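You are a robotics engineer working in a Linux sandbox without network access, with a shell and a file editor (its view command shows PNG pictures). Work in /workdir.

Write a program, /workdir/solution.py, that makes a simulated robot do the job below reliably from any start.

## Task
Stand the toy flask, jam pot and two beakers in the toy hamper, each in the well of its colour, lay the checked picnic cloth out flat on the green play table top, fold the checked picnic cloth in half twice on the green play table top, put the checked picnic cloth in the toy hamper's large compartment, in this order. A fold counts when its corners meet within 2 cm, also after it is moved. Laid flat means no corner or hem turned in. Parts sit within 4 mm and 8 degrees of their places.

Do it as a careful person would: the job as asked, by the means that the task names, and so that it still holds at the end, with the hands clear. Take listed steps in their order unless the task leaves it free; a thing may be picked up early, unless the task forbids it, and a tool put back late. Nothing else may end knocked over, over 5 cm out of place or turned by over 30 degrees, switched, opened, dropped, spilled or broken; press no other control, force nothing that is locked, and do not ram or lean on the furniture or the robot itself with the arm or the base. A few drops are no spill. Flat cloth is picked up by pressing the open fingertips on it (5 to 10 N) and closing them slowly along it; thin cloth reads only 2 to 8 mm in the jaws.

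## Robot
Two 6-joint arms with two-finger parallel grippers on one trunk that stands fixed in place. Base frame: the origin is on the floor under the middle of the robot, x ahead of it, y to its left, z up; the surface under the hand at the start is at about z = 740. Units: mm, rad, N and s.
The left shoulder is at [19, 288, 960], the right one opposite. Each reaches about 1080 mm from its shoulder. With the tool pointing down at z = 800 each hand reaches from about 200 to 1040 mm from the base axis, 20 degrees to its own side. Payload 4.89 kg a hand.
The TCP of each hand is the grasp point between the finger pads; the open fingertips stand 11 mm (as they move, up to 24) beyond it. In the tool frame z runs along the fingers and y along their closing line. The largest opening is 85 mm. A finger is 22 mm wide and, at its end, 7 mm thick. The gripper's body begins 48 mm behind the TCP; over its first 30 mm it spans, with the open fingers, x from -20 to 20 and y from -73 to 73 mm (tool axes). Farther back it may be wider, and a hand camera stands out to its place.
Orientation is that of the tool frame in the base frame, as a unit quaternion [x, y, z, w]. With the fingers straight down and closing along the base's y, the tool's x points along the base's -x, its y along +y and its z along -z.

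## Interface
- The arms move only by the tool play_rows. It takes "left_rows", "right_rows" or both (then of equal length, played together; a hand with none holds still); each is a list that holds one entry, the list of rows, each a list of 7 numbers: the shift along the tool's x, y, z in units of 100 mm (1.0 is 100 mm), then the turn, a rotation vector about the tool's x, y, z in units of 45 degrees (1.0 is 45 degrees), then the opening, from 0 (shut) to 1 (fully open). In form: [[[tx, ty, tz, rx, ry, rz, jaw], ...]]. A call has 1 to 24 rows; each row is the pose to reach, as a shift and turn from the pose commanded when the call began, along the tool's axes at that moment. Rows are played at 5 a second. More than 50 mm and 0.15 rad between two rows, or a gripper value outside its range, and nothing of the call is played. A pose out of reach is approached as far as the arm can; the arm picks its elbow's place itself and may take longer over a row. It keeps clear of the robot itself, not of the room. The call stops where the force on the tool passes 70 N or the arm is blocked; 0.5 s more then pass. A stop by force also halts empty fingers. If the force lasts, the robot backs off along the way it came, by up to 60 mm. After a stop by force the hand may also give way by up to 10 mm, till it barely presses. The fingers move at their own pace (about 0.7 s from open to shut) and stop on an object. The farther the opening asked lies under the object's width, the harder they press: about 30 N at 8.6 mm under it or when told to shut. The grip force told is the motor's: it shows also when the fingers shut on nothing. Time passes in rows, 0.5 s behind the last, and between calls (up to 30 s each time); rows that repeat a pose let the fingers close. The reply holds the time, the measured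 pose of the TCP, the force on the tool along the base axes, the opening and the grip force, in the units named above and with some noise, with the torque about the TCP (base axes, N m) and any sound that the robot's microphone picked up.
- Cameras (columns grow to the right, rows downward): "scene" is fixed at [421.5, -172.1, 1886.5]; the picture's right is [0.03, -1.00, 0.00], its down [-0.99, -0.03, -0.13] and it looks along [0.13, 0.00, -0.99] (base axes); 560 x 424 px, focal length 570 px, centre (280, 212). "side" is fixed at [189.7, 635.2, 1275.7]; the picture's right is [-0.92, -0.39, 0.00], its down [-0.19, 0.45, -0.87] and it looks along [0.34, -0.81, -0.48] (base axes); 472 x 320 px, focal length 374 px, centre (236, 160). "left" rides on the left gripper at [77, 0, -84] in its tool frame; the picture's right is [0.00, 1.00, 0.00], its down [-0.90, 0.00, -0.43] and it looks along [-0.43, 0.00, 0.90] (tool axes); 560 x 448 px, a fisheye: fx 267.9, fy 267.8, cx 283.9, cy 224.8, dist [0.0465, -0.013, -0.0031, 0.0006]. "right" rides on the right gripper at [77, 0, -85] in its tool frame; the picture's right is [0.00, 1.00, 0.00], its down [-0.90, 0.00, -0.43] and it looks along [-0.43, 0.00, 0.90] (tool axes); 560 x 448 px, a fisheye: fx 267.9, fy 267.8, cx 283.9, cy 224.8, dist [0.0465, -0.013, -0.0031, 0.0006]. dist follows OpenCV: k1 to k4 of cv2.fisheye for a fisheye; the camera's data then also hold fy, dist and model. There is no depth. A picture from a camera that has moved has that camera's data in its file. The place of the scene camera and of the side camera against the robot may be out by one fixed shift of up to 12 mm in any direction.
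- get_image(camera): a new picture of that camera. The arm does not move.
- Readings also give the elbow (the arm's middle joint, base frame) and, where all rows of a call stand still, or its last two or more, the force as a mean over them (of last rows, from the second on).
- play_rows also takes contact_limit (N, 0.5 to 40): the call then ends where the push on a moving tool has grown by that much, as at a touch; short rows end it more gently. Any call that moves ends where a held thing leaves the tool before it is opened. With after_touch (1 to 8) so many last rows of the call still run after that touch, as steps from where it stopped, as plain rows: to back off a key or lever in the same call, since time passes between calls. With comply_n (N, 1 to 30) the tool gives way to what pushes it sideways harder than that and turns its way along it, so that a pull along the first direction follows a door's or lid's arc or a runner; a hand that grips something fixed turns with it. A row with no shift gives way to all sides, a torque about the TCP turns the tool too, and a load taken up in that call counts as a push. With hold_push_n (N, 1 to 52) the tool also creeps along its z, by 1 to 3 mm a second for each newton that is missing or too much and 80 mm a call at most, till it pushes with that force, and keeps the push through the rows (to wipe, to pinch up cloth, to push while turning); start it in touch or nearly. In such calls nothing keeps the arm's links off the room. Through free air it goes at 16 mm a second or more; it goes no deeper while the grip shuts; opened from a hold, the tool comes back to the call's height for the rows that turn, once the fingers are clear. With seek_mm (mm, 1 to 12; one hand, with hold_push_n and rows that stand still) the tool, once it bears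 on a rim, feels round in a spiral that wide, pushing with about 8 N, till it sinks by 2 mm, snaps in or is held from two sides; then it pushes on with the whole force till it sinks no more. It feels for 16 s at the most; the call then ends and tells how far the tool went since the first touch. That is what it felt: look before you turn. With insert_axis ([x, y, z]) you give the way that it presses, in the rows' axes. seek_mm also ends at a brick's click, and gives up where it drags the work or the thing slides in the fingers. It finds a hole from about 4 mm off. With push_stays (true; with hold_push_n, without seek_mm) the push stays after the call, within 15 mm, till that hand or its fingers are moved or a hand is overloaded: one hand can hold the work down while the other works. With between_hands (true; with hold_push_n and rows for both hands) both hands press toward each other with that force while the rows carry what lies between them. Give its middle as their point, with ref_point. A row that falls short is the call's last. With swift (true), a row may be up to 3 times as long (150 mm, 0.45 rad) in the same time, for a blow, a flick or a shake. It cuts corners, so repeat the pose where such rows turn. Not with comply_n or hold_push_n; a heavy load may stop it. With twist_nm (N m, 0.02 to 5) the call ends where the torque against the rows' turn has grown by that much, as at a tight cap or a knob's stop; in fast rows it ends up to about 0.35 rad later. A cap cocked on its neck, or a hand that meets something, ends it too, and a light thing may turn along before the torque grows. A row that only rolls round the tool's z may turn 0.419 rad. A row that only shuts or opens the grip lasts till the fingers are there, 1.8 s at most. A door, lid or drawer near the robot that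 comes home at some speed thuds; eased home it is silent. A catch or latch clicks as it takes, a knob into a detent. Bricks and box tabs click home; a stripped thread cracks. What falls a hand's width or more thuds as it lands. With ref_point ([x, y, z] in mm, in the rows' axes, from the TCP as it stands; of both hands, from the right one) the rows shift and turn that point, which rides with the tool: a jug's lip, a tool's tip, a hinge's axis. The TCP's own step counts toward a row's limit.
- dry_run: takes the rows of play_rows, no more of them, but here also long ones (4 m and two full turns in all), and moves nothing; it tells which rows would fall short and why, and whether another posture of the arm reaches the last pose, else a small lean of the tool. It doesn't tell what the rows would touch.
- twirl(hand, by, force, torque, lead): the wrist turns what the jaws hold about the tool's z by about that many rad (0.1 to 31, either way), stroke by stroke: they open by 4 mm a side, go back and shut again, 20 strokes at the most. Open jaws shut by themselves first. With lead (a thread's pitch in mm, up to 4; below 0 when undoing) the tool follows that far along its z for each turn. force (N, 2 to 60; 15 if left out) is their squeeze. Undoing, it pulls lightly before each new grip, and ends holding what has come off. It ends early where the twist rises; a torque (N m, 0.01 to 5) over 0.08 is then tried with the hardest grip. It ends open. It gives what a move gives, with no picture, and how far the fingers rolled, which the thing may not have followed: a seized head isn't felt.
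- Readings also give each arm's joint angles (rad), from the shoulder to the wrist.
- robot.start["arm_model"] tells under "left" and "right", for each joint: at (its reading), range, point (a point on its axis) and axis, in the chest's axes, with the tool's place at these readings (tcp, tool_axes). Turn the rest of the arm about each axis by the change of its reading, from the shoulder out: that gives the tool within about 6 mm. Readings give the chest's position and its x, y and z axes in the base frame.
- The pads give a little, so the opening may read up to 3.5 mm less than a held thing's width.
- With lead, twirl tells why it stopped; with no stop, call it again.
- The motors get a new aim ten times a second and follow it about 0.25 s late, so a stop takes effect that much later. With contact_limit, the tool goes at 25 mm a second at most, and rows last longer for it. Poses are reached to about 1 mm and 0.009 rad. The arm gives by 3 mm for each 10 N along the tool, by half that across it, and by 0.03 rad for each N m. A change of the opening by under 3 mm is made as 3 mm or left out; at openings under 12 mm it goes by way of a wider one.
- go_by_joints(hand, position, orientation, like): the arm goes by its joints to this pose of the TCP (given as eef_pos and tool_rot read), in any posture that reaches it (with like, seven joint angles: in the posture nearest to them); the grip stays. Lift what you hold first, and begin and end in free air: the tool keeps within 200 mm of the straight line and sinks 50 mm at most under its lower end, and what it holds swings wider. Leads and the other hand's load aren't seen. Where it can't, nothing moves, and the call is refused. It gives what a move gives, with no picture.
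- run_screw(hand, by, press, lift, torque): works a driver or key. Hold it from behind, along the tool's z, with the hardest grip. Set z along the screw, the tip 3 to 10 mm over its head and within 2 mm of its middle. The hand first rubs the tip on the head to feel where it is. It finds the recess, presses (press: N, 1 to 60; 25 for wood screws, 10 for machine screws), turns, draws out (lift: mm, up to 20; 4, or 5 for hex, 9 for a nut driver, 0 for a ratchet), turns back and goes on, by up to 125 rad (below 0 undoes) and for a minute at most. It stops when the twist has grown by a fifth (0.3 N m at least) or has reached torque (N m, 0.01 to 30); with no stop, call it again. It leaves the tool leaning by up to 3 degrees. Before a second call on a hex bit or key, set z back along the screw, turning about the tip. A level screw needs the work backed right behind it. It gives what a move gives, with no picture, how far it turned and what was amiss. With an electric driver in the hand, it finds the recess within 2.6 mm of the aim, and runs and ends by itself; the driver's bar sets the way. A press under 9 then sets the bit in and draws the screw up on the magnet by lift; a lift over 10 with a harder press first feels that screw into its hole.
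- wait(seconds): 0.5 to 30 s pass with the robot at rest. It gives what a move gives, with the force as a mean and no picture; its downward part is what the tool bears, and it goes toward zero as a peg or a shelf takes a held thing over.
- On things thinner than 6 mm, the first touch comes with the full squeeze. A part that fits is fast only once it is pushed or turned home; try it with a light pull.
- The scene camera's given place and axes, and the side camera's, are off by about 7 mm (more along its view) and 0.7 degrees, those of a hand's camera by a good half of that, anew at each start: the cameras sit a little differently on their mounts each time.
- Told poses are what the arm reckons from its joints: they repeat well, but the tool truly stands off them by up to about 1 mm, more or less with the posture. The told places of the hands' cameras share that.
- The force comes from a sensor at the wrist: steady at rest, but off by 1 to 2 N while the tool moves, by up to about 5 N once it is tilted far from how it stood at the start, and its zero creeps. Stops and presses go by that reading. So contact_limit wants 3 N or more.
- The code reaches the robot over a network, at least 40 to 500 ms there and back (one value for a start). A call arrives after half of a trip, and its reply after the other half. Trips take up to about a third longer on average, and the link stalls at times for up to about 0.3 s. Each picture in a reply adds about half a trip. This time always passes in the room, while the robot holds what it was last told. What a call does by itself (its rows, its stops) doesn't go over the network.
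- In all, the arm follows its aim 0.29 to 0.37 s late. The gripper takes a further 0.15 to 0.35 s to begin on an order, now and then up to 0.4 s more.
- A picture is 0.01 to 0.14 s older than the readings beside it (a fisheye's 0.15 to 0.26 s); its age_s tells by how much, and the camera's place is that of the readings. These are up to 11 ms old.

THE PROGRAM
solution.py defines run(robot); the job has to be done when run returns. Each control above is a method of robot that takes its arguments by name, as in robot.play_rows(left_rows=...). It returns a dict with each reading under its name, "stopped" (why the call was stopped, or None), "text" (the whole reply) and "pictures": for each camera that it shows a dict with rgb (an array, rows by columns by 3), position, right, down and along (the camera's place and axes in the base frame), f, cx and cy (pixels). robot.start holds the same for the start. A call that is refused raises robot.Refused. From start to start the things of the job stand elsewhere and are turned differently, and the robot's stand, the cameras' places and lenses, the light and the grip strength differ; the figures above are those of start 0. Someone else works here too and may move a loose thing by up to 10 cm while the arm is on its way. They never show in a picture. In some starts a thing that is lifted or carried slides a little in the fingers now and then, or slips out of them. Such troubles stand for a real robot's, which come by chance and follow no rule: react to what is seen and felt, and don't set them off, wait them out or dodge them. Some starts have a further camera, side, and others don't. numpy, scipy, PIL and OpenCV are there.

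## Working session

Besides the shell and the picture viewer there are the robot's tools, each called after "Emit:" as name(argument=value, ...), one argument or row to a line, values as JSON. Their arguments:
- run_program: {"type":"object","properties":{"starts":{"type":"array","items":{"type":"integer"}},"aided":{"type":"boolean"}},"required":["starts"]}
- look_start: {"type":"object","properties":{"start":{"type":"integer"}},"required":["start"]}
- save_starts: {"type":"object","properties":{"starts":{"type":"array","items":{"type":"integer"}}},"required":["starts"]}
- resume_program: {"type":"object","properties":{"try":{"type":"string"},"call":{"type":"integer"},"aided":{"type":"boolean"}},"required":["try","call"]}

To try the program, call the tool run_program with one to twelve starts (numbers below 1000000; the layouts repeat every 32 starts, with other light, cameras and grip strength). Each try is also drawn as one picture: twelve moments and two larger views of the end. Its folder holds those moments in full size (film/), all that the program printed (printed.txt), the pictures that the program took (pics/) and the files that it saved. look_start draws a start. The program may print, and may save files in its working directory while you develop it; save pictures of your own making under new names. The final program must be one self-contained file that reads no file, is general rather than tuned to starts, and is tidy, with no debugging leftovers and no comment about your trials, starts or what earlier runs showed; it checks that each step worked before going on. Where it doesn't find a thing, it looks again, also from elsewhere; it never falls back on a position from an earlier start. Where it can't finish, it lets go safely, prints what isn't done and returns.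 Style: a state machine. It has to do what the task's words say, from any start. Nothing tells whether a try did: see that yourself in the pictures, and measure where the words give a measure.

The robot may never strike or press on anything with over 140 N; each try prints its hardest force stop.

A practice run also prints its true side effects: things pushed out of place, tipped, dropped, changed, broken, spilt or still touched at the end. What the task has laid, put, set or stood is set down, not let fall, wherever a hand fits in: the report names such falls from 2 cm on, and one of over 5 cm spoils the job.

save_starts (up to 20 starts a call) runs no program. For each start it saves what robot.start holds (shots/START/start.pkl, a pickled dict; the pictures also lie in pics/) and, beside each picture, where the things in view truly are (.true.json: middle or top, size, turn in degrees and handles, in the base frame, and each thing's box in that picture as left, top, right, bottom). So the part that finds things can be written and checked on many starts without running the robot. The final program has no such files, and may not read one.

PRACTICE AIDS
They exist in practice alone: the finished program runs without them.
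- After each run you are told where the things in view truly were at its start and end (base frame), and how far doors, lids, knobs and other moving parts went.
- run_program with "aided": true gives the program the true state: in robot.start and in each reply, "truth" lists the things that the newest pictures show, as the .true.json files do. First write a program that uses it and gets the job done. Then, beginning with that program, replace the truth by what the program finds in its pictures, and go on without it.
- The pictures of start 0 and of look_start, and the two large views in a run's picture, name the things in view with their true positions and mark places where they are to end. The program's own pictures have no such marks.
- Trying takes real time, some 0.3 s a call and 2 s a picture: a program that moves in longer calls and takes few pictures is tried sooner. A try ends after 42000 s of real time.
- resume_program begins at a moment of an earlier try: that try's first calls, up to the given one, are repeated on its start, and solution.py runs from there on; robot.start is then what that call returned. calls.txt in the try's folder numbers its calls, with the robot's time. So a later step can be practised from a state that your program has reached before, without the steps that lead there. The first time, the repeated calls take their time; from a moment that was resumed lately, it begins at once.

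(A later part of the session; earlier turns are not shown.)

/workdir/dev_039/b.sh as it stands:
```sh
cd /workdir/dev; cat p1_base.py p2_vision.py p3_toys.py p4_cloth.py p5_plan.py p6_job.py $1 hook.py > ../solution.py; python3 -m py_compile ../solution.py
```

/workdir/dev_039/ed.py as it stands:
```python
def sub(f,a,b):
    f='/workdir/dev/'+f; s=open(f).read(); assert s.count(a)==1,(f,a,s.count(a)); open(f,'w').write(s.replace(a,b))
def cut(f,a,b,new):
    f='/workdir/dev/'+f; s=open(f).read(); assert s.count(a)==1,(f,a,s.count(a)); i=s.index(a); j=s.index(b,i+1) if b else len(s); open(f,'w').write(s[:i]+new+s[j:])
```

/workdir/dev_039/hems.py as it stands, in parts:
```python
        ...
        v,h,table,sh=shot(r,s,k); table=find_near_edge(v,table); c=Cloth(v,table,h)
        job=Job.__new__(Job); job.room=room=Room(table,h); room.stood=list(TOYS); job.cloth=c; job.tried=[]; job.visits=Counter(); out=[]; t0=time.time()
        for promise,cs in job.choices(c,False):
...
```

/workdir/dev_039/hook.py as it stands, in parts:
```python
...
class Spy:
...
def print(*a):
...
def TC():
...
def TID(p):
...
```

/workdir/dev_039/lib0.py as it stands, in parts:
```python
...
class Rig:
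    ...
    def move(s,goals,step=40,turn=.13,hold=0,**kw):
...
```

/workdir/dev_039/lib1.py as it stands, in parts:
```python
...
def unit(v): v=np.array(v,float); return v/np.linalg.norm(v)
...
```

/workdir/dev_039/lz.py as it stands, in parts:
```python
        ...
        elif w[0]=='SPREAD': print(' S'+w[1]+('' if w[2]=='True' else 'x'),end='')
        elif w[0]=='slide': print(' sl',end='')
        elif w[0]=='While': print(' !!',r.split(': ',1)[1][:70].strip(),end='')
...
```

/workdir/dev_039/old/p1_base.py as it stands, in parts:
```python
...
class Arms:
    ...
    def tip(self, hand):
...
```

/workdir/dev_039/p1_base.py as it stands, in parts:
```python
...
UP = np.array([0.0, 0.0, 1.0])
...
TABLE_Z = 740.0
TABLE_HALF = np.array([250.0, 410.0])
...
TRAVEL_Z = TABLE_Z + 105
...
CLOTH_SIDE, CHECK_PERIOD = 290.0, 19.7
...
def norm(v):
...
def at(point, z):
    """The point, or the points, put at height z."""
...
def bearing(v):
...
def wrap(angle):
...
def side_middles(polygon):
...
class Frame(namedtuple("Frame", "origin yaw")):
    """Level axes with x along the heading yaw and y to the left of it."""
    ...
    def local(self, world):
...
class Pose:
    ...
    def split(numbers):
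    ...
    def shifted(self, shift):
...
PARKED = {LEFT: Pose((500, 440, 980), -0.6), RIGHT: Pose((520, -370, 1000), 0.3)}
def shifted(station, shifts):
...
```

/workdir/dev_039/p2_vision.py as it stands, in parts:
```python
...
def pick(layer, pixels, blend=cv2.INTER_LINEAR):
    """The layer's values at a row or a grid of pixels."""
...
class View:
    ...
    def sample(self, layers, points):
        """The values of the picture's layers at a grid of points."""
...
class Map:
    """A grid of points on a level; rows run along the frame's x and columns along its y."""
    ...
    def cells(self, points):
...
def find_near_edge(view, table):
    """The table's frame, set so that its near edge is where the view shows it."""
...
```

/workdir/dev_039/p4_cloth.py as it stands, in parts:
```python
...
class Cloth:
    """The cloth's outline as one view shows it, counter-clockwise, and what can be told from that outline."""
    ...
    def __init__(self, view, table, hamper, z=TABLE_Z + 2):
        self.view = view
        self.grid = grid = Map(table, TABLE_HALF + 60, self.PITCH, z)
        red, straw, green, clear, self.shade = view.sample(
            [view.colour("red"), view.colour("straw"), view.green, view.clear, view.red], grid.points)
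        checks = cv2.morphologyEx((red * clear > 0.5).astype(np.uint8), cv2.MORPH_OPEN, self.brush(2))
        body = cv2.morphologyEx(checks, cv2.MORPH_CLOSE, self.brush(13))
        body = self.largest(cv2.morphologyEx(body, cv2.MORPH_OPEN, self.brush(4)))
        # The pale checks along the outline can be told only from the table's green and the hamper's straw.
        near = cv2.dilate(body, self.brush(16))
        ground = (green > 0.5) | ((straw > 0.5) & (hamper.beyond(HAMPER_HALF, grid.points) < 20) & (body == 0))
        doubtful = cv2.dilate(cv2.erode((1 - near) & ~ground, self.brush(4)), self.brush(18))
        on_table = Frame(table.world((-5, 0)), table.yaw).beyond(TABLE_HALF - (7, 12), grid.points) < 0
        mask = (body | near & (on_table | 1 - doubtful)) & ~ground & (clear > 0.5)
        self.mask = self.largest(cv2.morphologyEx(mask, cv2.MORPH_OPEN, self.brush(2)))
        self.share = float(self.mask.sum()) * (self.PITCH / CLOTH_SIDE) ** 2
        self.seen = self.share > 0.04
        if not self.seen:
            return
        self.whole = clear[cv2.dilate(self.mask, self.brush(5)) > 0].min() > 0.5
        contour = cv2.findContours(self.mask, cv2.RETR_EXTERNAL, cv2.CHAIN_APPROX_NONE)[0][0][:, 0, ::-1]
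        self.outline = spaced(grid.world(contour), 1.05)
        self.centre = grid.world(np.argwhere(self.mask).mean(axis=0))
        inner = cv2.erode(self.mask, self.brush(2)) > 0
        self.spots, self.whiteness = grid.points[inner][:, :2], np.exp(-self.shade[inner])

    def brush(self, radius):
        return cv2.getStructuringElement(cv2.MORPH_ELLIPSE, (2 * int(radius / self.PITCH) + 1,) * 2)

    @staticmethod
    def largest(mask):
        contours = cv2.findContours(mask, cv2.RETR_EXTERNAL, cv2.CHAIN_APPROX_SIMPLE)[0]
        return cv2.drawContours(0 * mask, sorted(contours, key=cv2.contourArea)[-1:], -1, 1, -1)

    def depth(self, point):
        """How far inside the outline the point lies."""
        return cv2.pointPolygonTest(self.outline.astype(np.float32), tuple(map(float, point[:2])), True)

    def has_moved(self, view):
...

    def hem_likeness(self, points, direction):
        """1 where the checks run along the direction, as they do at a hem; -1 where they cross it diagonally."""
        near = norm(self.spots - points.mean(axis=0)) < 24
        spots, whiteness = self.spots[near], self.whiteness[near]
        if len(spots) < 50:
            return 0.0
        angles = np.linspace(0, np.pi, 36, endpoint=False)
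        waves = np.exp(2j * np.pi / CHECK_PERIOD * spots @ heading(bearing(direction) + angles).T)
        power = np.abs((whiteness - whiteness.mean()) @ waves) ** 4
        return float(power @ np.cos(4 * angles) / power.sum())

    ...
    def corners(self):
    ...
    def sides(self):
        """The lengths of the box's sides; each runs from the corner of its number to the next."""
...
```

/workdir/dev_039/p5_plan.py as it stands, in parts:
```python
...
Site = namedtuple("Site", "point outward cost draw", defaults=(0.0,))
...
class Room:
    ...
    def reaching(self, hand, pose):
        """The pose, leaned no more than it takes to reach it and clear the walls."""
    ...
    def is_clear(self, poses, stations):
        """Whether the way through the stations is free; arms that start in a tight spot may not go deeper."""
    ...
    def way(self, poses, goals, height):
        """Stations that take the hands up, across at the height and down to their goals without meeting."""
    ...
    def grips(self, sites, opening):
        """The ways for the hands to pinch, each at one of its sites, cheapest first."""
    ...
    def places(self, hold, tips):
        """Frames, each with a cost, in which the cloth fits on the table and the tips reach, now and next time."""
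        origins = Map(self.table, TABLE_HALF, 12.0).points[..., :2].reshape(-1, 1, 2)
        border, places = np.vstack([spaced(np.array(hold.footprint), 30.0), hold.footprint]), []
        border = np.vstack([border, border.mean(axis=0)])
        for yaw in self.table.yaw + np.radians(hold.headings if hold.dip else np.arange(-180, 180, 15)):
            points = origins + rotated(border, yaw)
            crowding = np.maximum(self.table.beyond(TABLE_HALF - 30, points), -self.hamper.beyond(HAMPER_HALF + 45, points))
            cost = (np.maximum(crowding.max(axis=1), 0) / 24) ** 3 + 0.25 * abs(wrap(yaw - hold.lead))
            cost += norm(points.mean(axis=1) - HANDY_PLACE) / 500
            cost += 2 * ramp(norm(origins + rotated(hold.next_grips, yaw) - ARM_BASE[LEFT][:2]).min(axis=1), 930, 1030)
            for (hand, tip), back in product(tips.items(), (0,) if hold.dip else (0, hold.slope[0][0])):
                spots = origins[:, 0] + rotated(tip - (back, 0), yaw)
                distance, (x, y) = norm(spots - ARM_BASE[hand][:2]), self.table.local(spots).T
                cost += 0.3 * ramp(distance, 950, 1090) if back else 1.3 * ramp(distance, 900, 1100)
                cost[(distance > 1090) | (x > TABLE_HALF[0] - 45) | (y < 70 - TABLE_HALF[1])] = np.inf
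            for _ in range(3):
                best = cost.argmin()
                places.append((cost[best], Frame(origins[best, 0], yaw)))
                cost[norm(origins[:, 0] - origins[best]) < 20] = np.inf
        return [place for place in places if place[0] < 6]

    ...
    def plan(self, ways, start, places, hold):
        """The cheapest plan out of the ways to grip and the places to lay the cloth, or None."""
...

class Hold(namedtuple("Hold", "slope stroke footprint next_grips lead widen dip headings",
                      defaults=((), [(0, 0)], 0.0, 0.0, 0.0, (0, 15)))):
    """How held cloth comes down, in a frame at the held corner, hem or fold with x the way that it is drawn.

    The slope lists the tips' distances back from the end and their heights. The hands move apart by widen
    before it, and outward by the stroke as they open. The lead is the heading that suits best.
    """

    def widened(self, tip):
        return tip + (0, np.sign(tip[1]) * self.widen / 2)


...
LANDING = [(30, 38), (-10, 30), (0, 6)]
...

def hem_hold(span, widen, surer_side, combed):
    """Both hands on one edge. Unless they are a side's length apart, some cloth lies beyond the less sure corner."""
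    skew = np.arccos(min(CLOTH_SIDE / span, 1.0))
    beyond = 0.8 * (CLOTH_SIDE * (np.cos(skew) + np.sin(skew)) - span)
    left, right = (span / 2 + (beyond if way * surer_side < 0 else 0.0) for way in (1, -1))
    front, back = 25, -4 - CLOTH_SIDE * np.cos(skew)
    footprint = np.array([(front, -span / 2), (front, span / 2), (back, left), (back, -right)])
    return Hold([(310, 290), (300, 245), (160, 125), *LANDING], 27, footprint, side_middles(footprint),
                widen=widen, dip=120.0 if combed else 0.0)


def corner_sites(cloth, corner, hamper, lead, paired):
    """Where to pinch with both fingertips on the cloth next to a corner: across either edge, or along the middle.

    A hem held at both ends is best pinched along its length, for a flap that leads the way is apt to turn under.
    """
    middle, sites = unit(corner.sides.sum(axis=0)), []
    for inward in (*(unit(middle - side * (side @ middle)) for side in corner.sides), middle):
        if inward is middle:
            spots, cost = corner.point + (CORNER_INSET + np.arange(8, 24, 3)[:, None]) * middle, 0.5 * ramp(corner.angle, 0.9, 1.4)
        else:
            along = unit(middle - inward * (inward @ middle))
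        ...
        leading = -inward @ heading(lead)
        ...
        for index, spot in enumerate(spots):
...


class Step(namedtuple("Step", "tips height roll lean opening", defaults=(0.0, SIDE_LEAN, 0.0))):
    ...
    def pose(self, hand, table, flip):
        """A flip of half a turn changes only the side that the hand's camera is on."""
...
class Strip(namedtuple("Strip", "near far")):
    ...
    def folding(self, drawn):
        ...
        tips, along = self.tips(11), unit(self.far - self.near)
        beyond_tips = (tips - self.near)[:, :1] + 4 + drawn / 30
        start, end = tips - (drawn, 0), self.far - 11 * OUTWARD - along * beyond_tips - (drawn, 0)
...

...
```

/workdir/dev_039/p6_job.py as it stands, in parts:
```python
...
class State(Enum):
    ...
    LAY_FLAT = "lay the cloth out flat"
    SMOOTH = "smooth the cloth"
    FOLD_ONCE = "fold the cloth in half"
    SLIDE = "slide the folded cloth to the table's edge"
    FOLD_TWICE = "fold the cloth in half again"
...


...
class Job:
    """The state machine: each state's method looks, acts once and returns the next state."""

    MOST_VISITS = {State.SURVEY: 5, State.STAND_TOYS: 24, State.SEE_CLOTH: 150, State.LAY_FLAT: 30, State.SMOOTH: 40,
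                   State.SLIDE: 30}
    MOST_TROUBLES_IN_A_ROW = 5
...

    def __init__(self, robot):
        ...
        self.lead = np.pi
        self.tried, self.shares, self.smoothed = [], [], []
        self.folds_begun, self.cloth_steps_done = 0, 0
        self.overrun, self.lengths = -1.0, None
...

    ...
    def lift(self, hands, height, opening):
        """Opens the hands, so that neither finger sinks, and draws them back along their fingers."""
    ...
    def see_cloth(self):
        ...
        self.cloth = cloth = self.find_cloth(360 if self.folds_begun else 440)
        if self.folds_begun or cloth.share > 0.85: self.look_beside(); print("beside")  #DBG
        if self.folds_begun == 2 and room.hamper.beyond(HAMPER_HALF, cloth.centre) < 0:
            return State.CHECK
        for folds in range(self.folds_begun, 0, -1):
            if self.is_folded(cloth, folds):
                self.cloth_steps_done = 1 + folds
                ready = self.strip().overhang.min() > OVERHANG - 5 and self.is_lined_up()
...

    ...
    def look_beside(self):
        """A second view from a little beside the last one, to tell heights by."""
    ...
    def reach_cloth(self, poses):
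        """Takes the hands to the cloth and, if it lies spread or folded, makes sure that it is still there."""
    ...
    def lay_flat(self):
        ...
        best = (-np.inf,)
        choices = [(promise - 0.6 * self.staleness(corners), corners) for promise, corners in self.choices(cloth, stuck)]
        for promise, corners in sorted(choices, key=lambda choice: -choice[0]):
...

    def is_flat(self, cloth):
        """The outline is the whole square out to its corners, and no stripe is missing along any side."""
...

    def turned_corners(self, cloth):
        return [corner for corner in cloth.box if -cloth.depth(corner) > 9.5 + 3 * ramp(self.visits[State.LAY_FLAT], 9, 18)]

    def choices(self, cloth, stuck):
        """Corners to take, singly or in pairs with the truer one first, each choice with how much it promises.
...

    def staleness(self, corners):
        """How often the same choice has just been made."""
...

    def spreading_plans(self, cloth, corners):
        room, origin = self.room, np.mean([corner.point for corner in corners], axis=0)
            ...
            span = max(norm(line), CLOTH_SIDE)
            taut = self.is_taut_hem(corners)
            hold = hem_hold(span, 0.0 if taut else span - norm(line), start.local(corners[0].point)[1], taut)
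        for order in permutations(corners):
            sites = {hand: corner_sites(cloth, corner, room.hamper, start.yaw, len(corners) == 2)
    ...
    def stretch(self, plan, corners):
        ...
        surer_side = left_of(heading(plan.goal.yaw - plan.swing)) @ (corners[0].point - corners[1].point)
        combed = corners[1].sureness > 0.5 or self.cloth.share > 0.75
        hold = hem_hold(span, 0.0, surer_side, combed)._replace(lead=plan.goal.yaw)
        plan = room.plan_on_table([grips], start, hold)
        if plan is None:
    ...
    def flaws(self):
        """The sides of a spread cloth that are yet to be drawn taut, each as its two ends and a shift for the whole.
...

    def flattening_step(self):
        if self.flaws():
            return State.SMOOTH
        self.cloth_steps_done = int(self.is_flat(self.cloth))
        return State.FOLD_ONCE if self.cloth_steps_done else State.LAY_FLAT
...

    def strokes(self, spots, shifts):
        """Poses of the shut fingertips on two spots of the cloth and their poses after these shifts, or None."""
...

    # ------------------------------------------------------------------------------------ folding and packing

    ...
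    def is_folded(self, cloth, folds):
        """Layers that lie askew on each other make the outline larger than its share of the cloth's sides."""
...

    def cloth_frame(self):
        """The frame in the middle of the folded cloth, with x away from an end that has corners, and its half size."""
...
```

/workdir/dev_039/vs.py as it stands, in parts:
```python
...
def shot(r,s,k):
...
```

```bash
cd /workdir/dev; cat > ed6.py <<'E'
from ed import *
C,P,J='p4_cloth.py','p5_plan.py','p6_job.py'
sub(C,"        self.view = view\n","        self.view, self.z = view, z\n")
sub(C,"    def hem_likeness(self",'''    def bulge(self, other, inset):
        """How far the cloth rises above its usual height, counting what lies that far inside its outline.

        A spot's height is the level at which the other view agrees best with this one.
        """
        def blurred(layer, width=2.5):
            return cv2.GaussianBlur(layer, (0, 0), width)

        points, scores = Map(Frame(self.centre, 0.0), (180, 180), 2.0).points, []
        for level in self.z + np.arange(-8, 40):
            shades = (view.sample([view.red], at(points, level))[0] for view in (self.view, other))
            one, two = (shade - blurred(shade, 6) for shade in shades)
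            scores.append(blurred(one * two) / np.sqrt(blurred(one * one) * blurred(two * two) + 1e-5))
        inside = pick(cv2.erode(self.mask, self.brush(inset)), self.grid.cells(points)[..., ::-1]) > 0.5
        heights = np.argmax(scores, axis=0)[inside & (np.max(scores, axis=0) > 0.75)]
        return np.percentile(heights, 99.5) - np.median(heights) if heights.size else 0.0

    def hem_likeness(self''')
sub(P,"[:, :1] + 4 + drawn / 30","[:, :1] - 4 + drawn / 30")
sub(P,"+ 0.25 * abs(wrap(yaw - hold.lead))","+ hold.keenness * abs(wrap(yaw - hold.lead))")
sub(P,'''next_grips lead widen dip headings",
                      defaults=((), [(0, 0)], 0.0, 0.0, 0.0, (0, 15)))):''','''next_grips lead keenness widen dip",
                      defaults=((), [(0, 0)], 0.0, 0.25, 0.0, 0.0))):''')
sub(P,"np.radians(hold.headings if hold.dip","np.radians((0, 15) if hold.dip")
sub(P,"The lead is the heading that suits best.\n","The lead is the heading that suits best, and the\n    keenness is what each rad off it costs.\n")
cut(P,"def hem_hold(","def corner_sites(",'''def hem_hold(span, widen, surer_side, true_hem):
    """Both hands on one edge. Unless they are a side's length apart, some cloth lies beyond the less sure corner.

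    A true hem is best drawn over the table's edge; any other edge may be a fold with more cloth ahead of it.
    """
    skew = np.arccos(min(CLOTH_SIDE / span, 1.0))
    beyond = 0.8 * (CLOTH_SIDE * (np.cos(skew) + np.sin(skew)) - span)
    left, right = (span / 2 + (beyond if way * surer_side < 0 else 0.0) for way in (1, -1))
    front, back = 25 if true_hem else 65, -4 - CLOTH_SIDE * np.cos(skew)
    footprint = np.array([(front, -span / 2), (front, span / 2), (back, left), (back, -right)])
    return Hold([(310, 290), (300, 245), (160, 125), *LANDING], 27, footprint, side_middles(footprint),
                keenness=1.0 if true_hem else 0.25, widen=widen, dip=120.0 * true_hem)


''')
sub(J,'''    SMOOTH = "smooth the cloth"\n''','''    SMOOTH = "smooth the cloth"\n    UNCURL = "turn a corner of the cloth out"\n''')
sub(J,"State.SEE_CLOTH: 150, State.LAY_FLAT: 30, State.SMOOTH: 40,\n                   State.SLIDE: 30}","State.SEE_CLOTH: 250, State.LAY_FLAT: 40, State.SMOOTH: 70,\n                   State.UNCURL: 50, State.SLIDE: 30}")
sub(J,"self.tried, self.shares, self.smoothed = [], [], []","self.tried, self.shares, self.smoothed, self.uncurled = [], [], [], []")
sub(J,"        self.smoothed = []\n","        self.smoothed, self.uncurled = [], []\n")
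sub(J,'''        if self.folds_begun or cloth.share > 0.85: self.look_beside(); print("beside")  #DBG\n''',"")
sub(J,"            if self.is_folded(cloth, folds):\n","            if self.is_folded(cloth, folds) and (self.cloth_steps_done > folds or self.is_neat(cloth, folds)):\n")
sub(J,"(promise - 0.6 * self.staleness(corners), corners)","(promise - self.drawbacks(corners), corners)")
cut(J,"    @staticmethod\n    def is_taut_hem","    def is_flat(",'''    def is_true_hem(self, corners):
        return corners[1].sureness > 0.5 or self.cloth.share > 0.75

    def is_taut_hem(self, corners):
        """Two corners have no slack between them if they are a side's length apart, or nearly so on smoothed cloth."""
        least = 0.87 if self.cloth.share > 0.85 else 0.97
        return norm(corners[0].point - corners[1].point) > least * CLOTH_SIDE and corners[1].sureness > 0.5

''')
cut(J,"    def turned_corners(","    def choices(",'''    def turned_corners(self, cloth, least=9.5):
        """The corners of the outline's box that the cloth falls short of by that much."""
        return [corner for corner in cloth.box if -cloth.depth(corner) > least]

''')
cut(J,"    def staleness(","    def spreading_plans(",'''    def drawbacks(self, corners):
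        """What speaks against a choice: it has just been made, or it holds corners that are turned in.

        The table's edge combs out only the hem that trails, so the hems of a spread cloth take turns at that.
        """
        spread = self.cloth.share > 0.8
        repeats = sum(len(points) == len(corners) and all(norm(points - corner.point).min() < 45 + 25 * spread for corner in corners)
                      for points in self.tried)
        turned = sum(norm(corner.point - point) < 45 for corner, point in product(corners, self.turned_corners(self.cloth)))
        return 1.1 * repeats + 0.5 * turned if spread else 0.6 * repeats

''')
sub(J,'''            taut = self.is_taut_hem(corners)
            hold = hem_hold(span, 0.0 if taut else span - norm(line), start.local(corners[0].point)[1], taut)
''','''            hold = hem_hold(span, 0.0, start.local(corners[0].point)[1], self.is_true_hem(corners))
            if not self.is_taut_hem(corners):
                hold = hold._replace(widen=span - norm(line), dip=0.0)
''')
sub(J,'''        combed = corners[1].sureness > 0.5 or self.cloth.share > 0.75
        hold = hem_hold(span, 0.0, surer_side, combed)._replace(lead=plan.goal.yaw)
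''','''        hold = hem_hold(span, 0.0, surer_side, self.is_true_hem(corners))._replace(lead=plan.goal.yaw, keenness=0.25)
''')
sub(J,'''    def flattening_step(self):
        if self.flaws():
            return State.SMOOTH
''','''    def curls(self):
        """The corners of a spread cloth that fall short and are yet to be swept out."""
        if self.cloth.share < 0.85 or self.cloth.unevenness > 32:
            return []
        return [corner for corner in self.turned_corners(self.cloth, 6.0)
                if all(norm(corner - place) > 80 for place in self.uncurled)]

    def flattening_step(self):
        if self.flaws():
            return State.SMOOTH
        if self.curls():
            return State.UNCURL
''')
cut(J,"    def strokes(","    # ------------------------------------------------------------------------------------ folding",'''    def uncurl(self):
        """Sweeps a fingertip out to a corner, just above the cloth, which turns a curl over, and presses that flat."""
        corner = self.curls()[0]
        self.uncurled.append(corner)
        outward = unit(corner - self.cloth.centre)
        found = self.strokes([corner - 58 * outward], [52 * outward])
        if not found:
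            return self.flattening_step()
        above, ends = found
        self.reach_cloth(above)
        low, ends = (shifted(station, dict.fromkeys(HANDS, -3.5 * UP)) for station in (above, ends))
        self.arms.move(low, {}, ends, step=5, hold=1)
        if self.room.table.beyond(TABLE_HALF, corner) < 0:
            self.arms.move(ends, hold=6, hold_push_n=5)
        print("swept", TID(corner - 8 * outward), int(-self.cloth.depth(corner)), [(round(self.arms.pose(h).tip[2] - 740, 1), round(float(norm(ends[h].lean)), 1)) for h in ends])  #DBG
        self.lift(ends, 40, 0.0)
        return State.SEE_CLOTH

    def strokes(self, spots, shifts):
        """Poses of shut fingertips just above one or two spots of the cloth and their poses after the shifts, or None."""
        room, line = self.room, bearing(np.sum(spots[1:], axis=0) - spots[0] if len(spots) == 2 else shifts[0])
        sites = [[Site(at(spot, TABLE_Z + 8), line + skew, 0.2 * abs(skew)) for skew in (0, -0.8, 0.8, 1.57)] for spot in spots]
        ways = [grips for hands in permutations(HANDS, len(spots)) for grips in room.grips(dict(zip(hands, sites)), 0.0)]
        for poses in map(poses_of, sorted(ways, key=lambda grips: sum(grip.cost for grip in grips.values()))):
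            ends = {hand: room.reaching(hand, poses[hand].shifted(at(shift, 0))) for hand, shift in zip(poses, shifts)}
            if room.is_clear({**PARKED, **poses}, [ends]) and room.way(self.arms.poses(), poses, TRAVEL_Z):
                return poses, ends
        return None

''')
sub(J,"np.sum(spots[1:], axis=0) - spots[0] if len","spots[1] - spots[0] if len")
sub(J,"    def cloth_frame(self):",'''    def is_neat(self, cloth, folds):
        """A fresh fold is held to a closer outline, and may not bulge as it does where a layer has been left behind."""
        bulge = cloth.bulge(self.look_beside(), 2 if folds == 1 else 40)
        print("neat", folds, round(float(bulge), 1))  #DBG
        return bulge < 15.5 if folds == 1 else bulge < 7 and cloth.sides.max() < 159.5 and cloth.unevenness < 12

    def cloth_frame(self):''')
sub(J,'''        self.look_beside(); print("beside")  #DBG\n''','''        if cloth.seen: print("neat", 3, round(float(cloth.bulge(self.look_beside(), 40)), 1))  #DBG\n''')
E
python3 ed6.py; cat > lim.py <<'E'

def _see(self, plain=Job.see_cloth):
    state = plain(self)
    if state in (State.LAY_FLAT, State.SMOOTH, State.UNCURL) and Spy.t > (1100 if state is State.LAY_FLAT else 1150) or Spy.t > 1450: return State.DONE
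    return state
Job.see_cloth = _see
def _folded(self, cloth, folds, plain=Job.is_folded):
    ok, c = plain(self, cloth, folds), TC()
    if c is not None:
        D = norm(c[:, None] - c); print("SPREAD %.0f" % (D.max() if folds == 2 else min(max(D[0, 1], D[2, 3]), max(D[0, 3], D[1, 2]))), ok)
    return ok
Job.is_folded = _folded
E
sh b.sh lim.py; cat > bl.py <<'E'
import sys; A=sys.argv[1:]; sys.argv=sys.argv[:1]
from vs import *
for a in A[1:]:
    r,s,ks=a.split(':')
    for k in map(int,ks.split(',')):
        v,hm,table,sh=shot(r,s,k); c=Cloth(v,find_near_edge(v,table),hm); t0=time.time(); print(f'{s}:{k} {c.bulge(shot(r,s,k+1)[0],int(A[0])):.1f}',end=' | ')
print(time.time()-t0)
E
python3 bl.py 2 39:37:88 39:38:52 39:53:44 39:56:55 39:52:118,83 39:36:44,108 39:34:117 39:40:46; python3 bl.py 40 39:37:104 39:38:68 39:53:61 39:56:71 39:52:134 39:36:60,124 39:34:149 39:40:63
sed -i "s/job.tried=\[\]/job.tried=[]; job.cloth=c/" hems.py; python3 hems.py 39:44:75,91 39:34:62 39:41:92,95,99 39:46:71
```

```text
37:88 13.0 | 38:52 8.0 | 53:44 7.0 | 56:55 3.0 | 52:118 10.0 | 52:83 14.0 | 36:44 4.0 | 36:108 5.0 | 34:117 10.0 | 40:46 18.0 | 0.2948167324066162
37:104 3.0 | 38:68 4.0 | 53:61 4.0 | 56:71 2.0 | 52:134 7.0 | 36:60 5.0 | 36:124 5.0 | 34:149 3.0 | 40:63 3.0 | 0.3203623294830322
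44 75 [699. -17.] [-67. -13.] -91: p2.3 d277 c5.5@-90 | -2: p2.2 d296 c2.4@0C | -91: p3.0 d277 c5.5@-90 | 176: p3.3 d295 c5.3@-90 c7.1@59 | -2: p3.3 d296 c2.0@0C | 89: p2.8 d261 c3.3@0C 13s
44 91 [699. -17.] [-75. -60.] -93: p2.3 d277 c6.4@-90 | -2: p2.3 d302 c3.6@0C | 177: p3.3 d289 c5.0@-90 | -2: p3.3 d302 c3.4@0C | 88: p3.0 d278 c7.7@-165 c3.2@0C | -93: p3.0 d277 c6.4@-90 14s
34 62 [499.  82.] [ 18. -24.] 89: p2.3 d289 c1.9@0C c4.6@-105 | 0: p2.3 d278 c0.5@0C | -88: p3.3 d288 c5.5@-119 c1.6@0C | 0: p3.0 d277 c0.5@0C | -179: p3.3 d288 c4.0@-90 | 89: p3.3 d289 c4.6@-105 c1.9@0C 26s
41 92 [700.  82.] [-60. -16.] 92: p2.3 d293 c2.3@0 c3.1@-90 | 3: p2.3 d286 c1.0@0C | 92: p2.5 d292 c2.3@0 c3.0@-90 | 87: p2.0 d262 c1.9@0 c3.9@-90 | 3: p3.3 d286 c1.0@0C | -86: p3.3 d293 c4.4@-90 | -174: p2.1 d271 c3.0@-90 | -177: p1.9 d290 c2.8@-90 29s
41 95 [700.  82.] [-45. -24.] 86: p2.3 d297 c3.8@-90 | -1: p2.3 d279 c1.4@0C | -89: p3.3 d294 c4.5@-90 | -1: p3.1 d278 c1.4@0C | 86: p2.5 d298 c3.8@-90 | 80: p2.0 d268 c3.0@0 c5.1@-105 | -177: p2.0 d270 c3.0@-90 c4.3@0 | 178: p2.0 d290 c2.9@-90 34s
41 99 [700.  82.] [-69. -25.] 93: p2.3 d291 c2.3@0 c2.9@-90 | 3: p2.3 d293 c0.8@0C | 4: p3.3 d294 c0.8@0C | -86: p3.1 d279 c4.3@-90 | 93: p2.5 d290 c2.2@0 c2.9@-90 | 88: p2.0 d262 c2.0@0 c4.0@-90 | -171: p2.1 d274 c3.0@-90 | -175: p2.2 d293 c2.9@-90 29s
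46 71 [ 651. -167.] [-88. -32.] 96: p2.3 d288 c9.0@59 c7.6@-180 | 8: p2.3 d295 c4.4@0C | -83: p3.3 d292  | 96: p3.1 d288 c9.0@59 c7.6@-180 | 8: p3.3 d295 c4.3@0C | -171: p3.1 d290 c6.4@-180 9s
```

```bash
cd /workdir/dev; python3 - <<'E'
from ed import *
sub('p4_cloth.py',"np.percentile(heights, 99.5) - np.median(heights) if","np.ptp(np.percentile(heights, (15, 99.5))) if")
sub('p4_cloth.py',"above its usual height","above its lower parts")
E
python3 bl.py 2 39:37:88 39:38:52 39:53:44 39:56:55 39:52:118,83 39:36:44,108 39:34:117 39:40:46; python3 bl.py 40 39:37:104 39:38:68 39:53:61 39:56:71 39:52:134 39:36:60,124 39:34:149 39:40:63
python3 - <<'E'
from ed import *
sub('p6_job.py',"return bulge < 15.5 if folds == 1 else bulge < 7 and","return bulge < 17.5 if folds == 1 else bulge < 8.5 and")
sub('lz.py',"        elif w[0]=='slide':","        elif w[0]=='swept': print(' U'+w[1]+':'+w[2],end='')\n        elif w[0]=='neat': print(' b'+w[2],end='')\n        elif w[0]=='slide':")
E
sh b.sh lim.py; timeout 250 python3 sim.py 8 2>&1 | tail -3 | cut -c1-250
```

```text
37:88 16.0 | 38:52 9.0 | 53:44 8.0 | 56:55 4.0 | 52:118 12.0 | 52:83 15.0 | 36:44 5.0 | 36:108 7.0 | 34:117 11.0 | 40:46 19.0 | 0.30414748191833496
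37:104 5.0 | 38:68 5.0 | 53:61 5.0 | 56:71 3.0 | 52:134 11.0 | 36:60 7.0 | 36:124 7.0 | 34:149 4.0 | 40:63 4.0 | 0.3387010097503662
8 [600  83] kite as flat half quarter packed 487s cpu36 [-0. 16.] costs 0.4@150 1.6@0 3.8@-89 0.3@0 []
```

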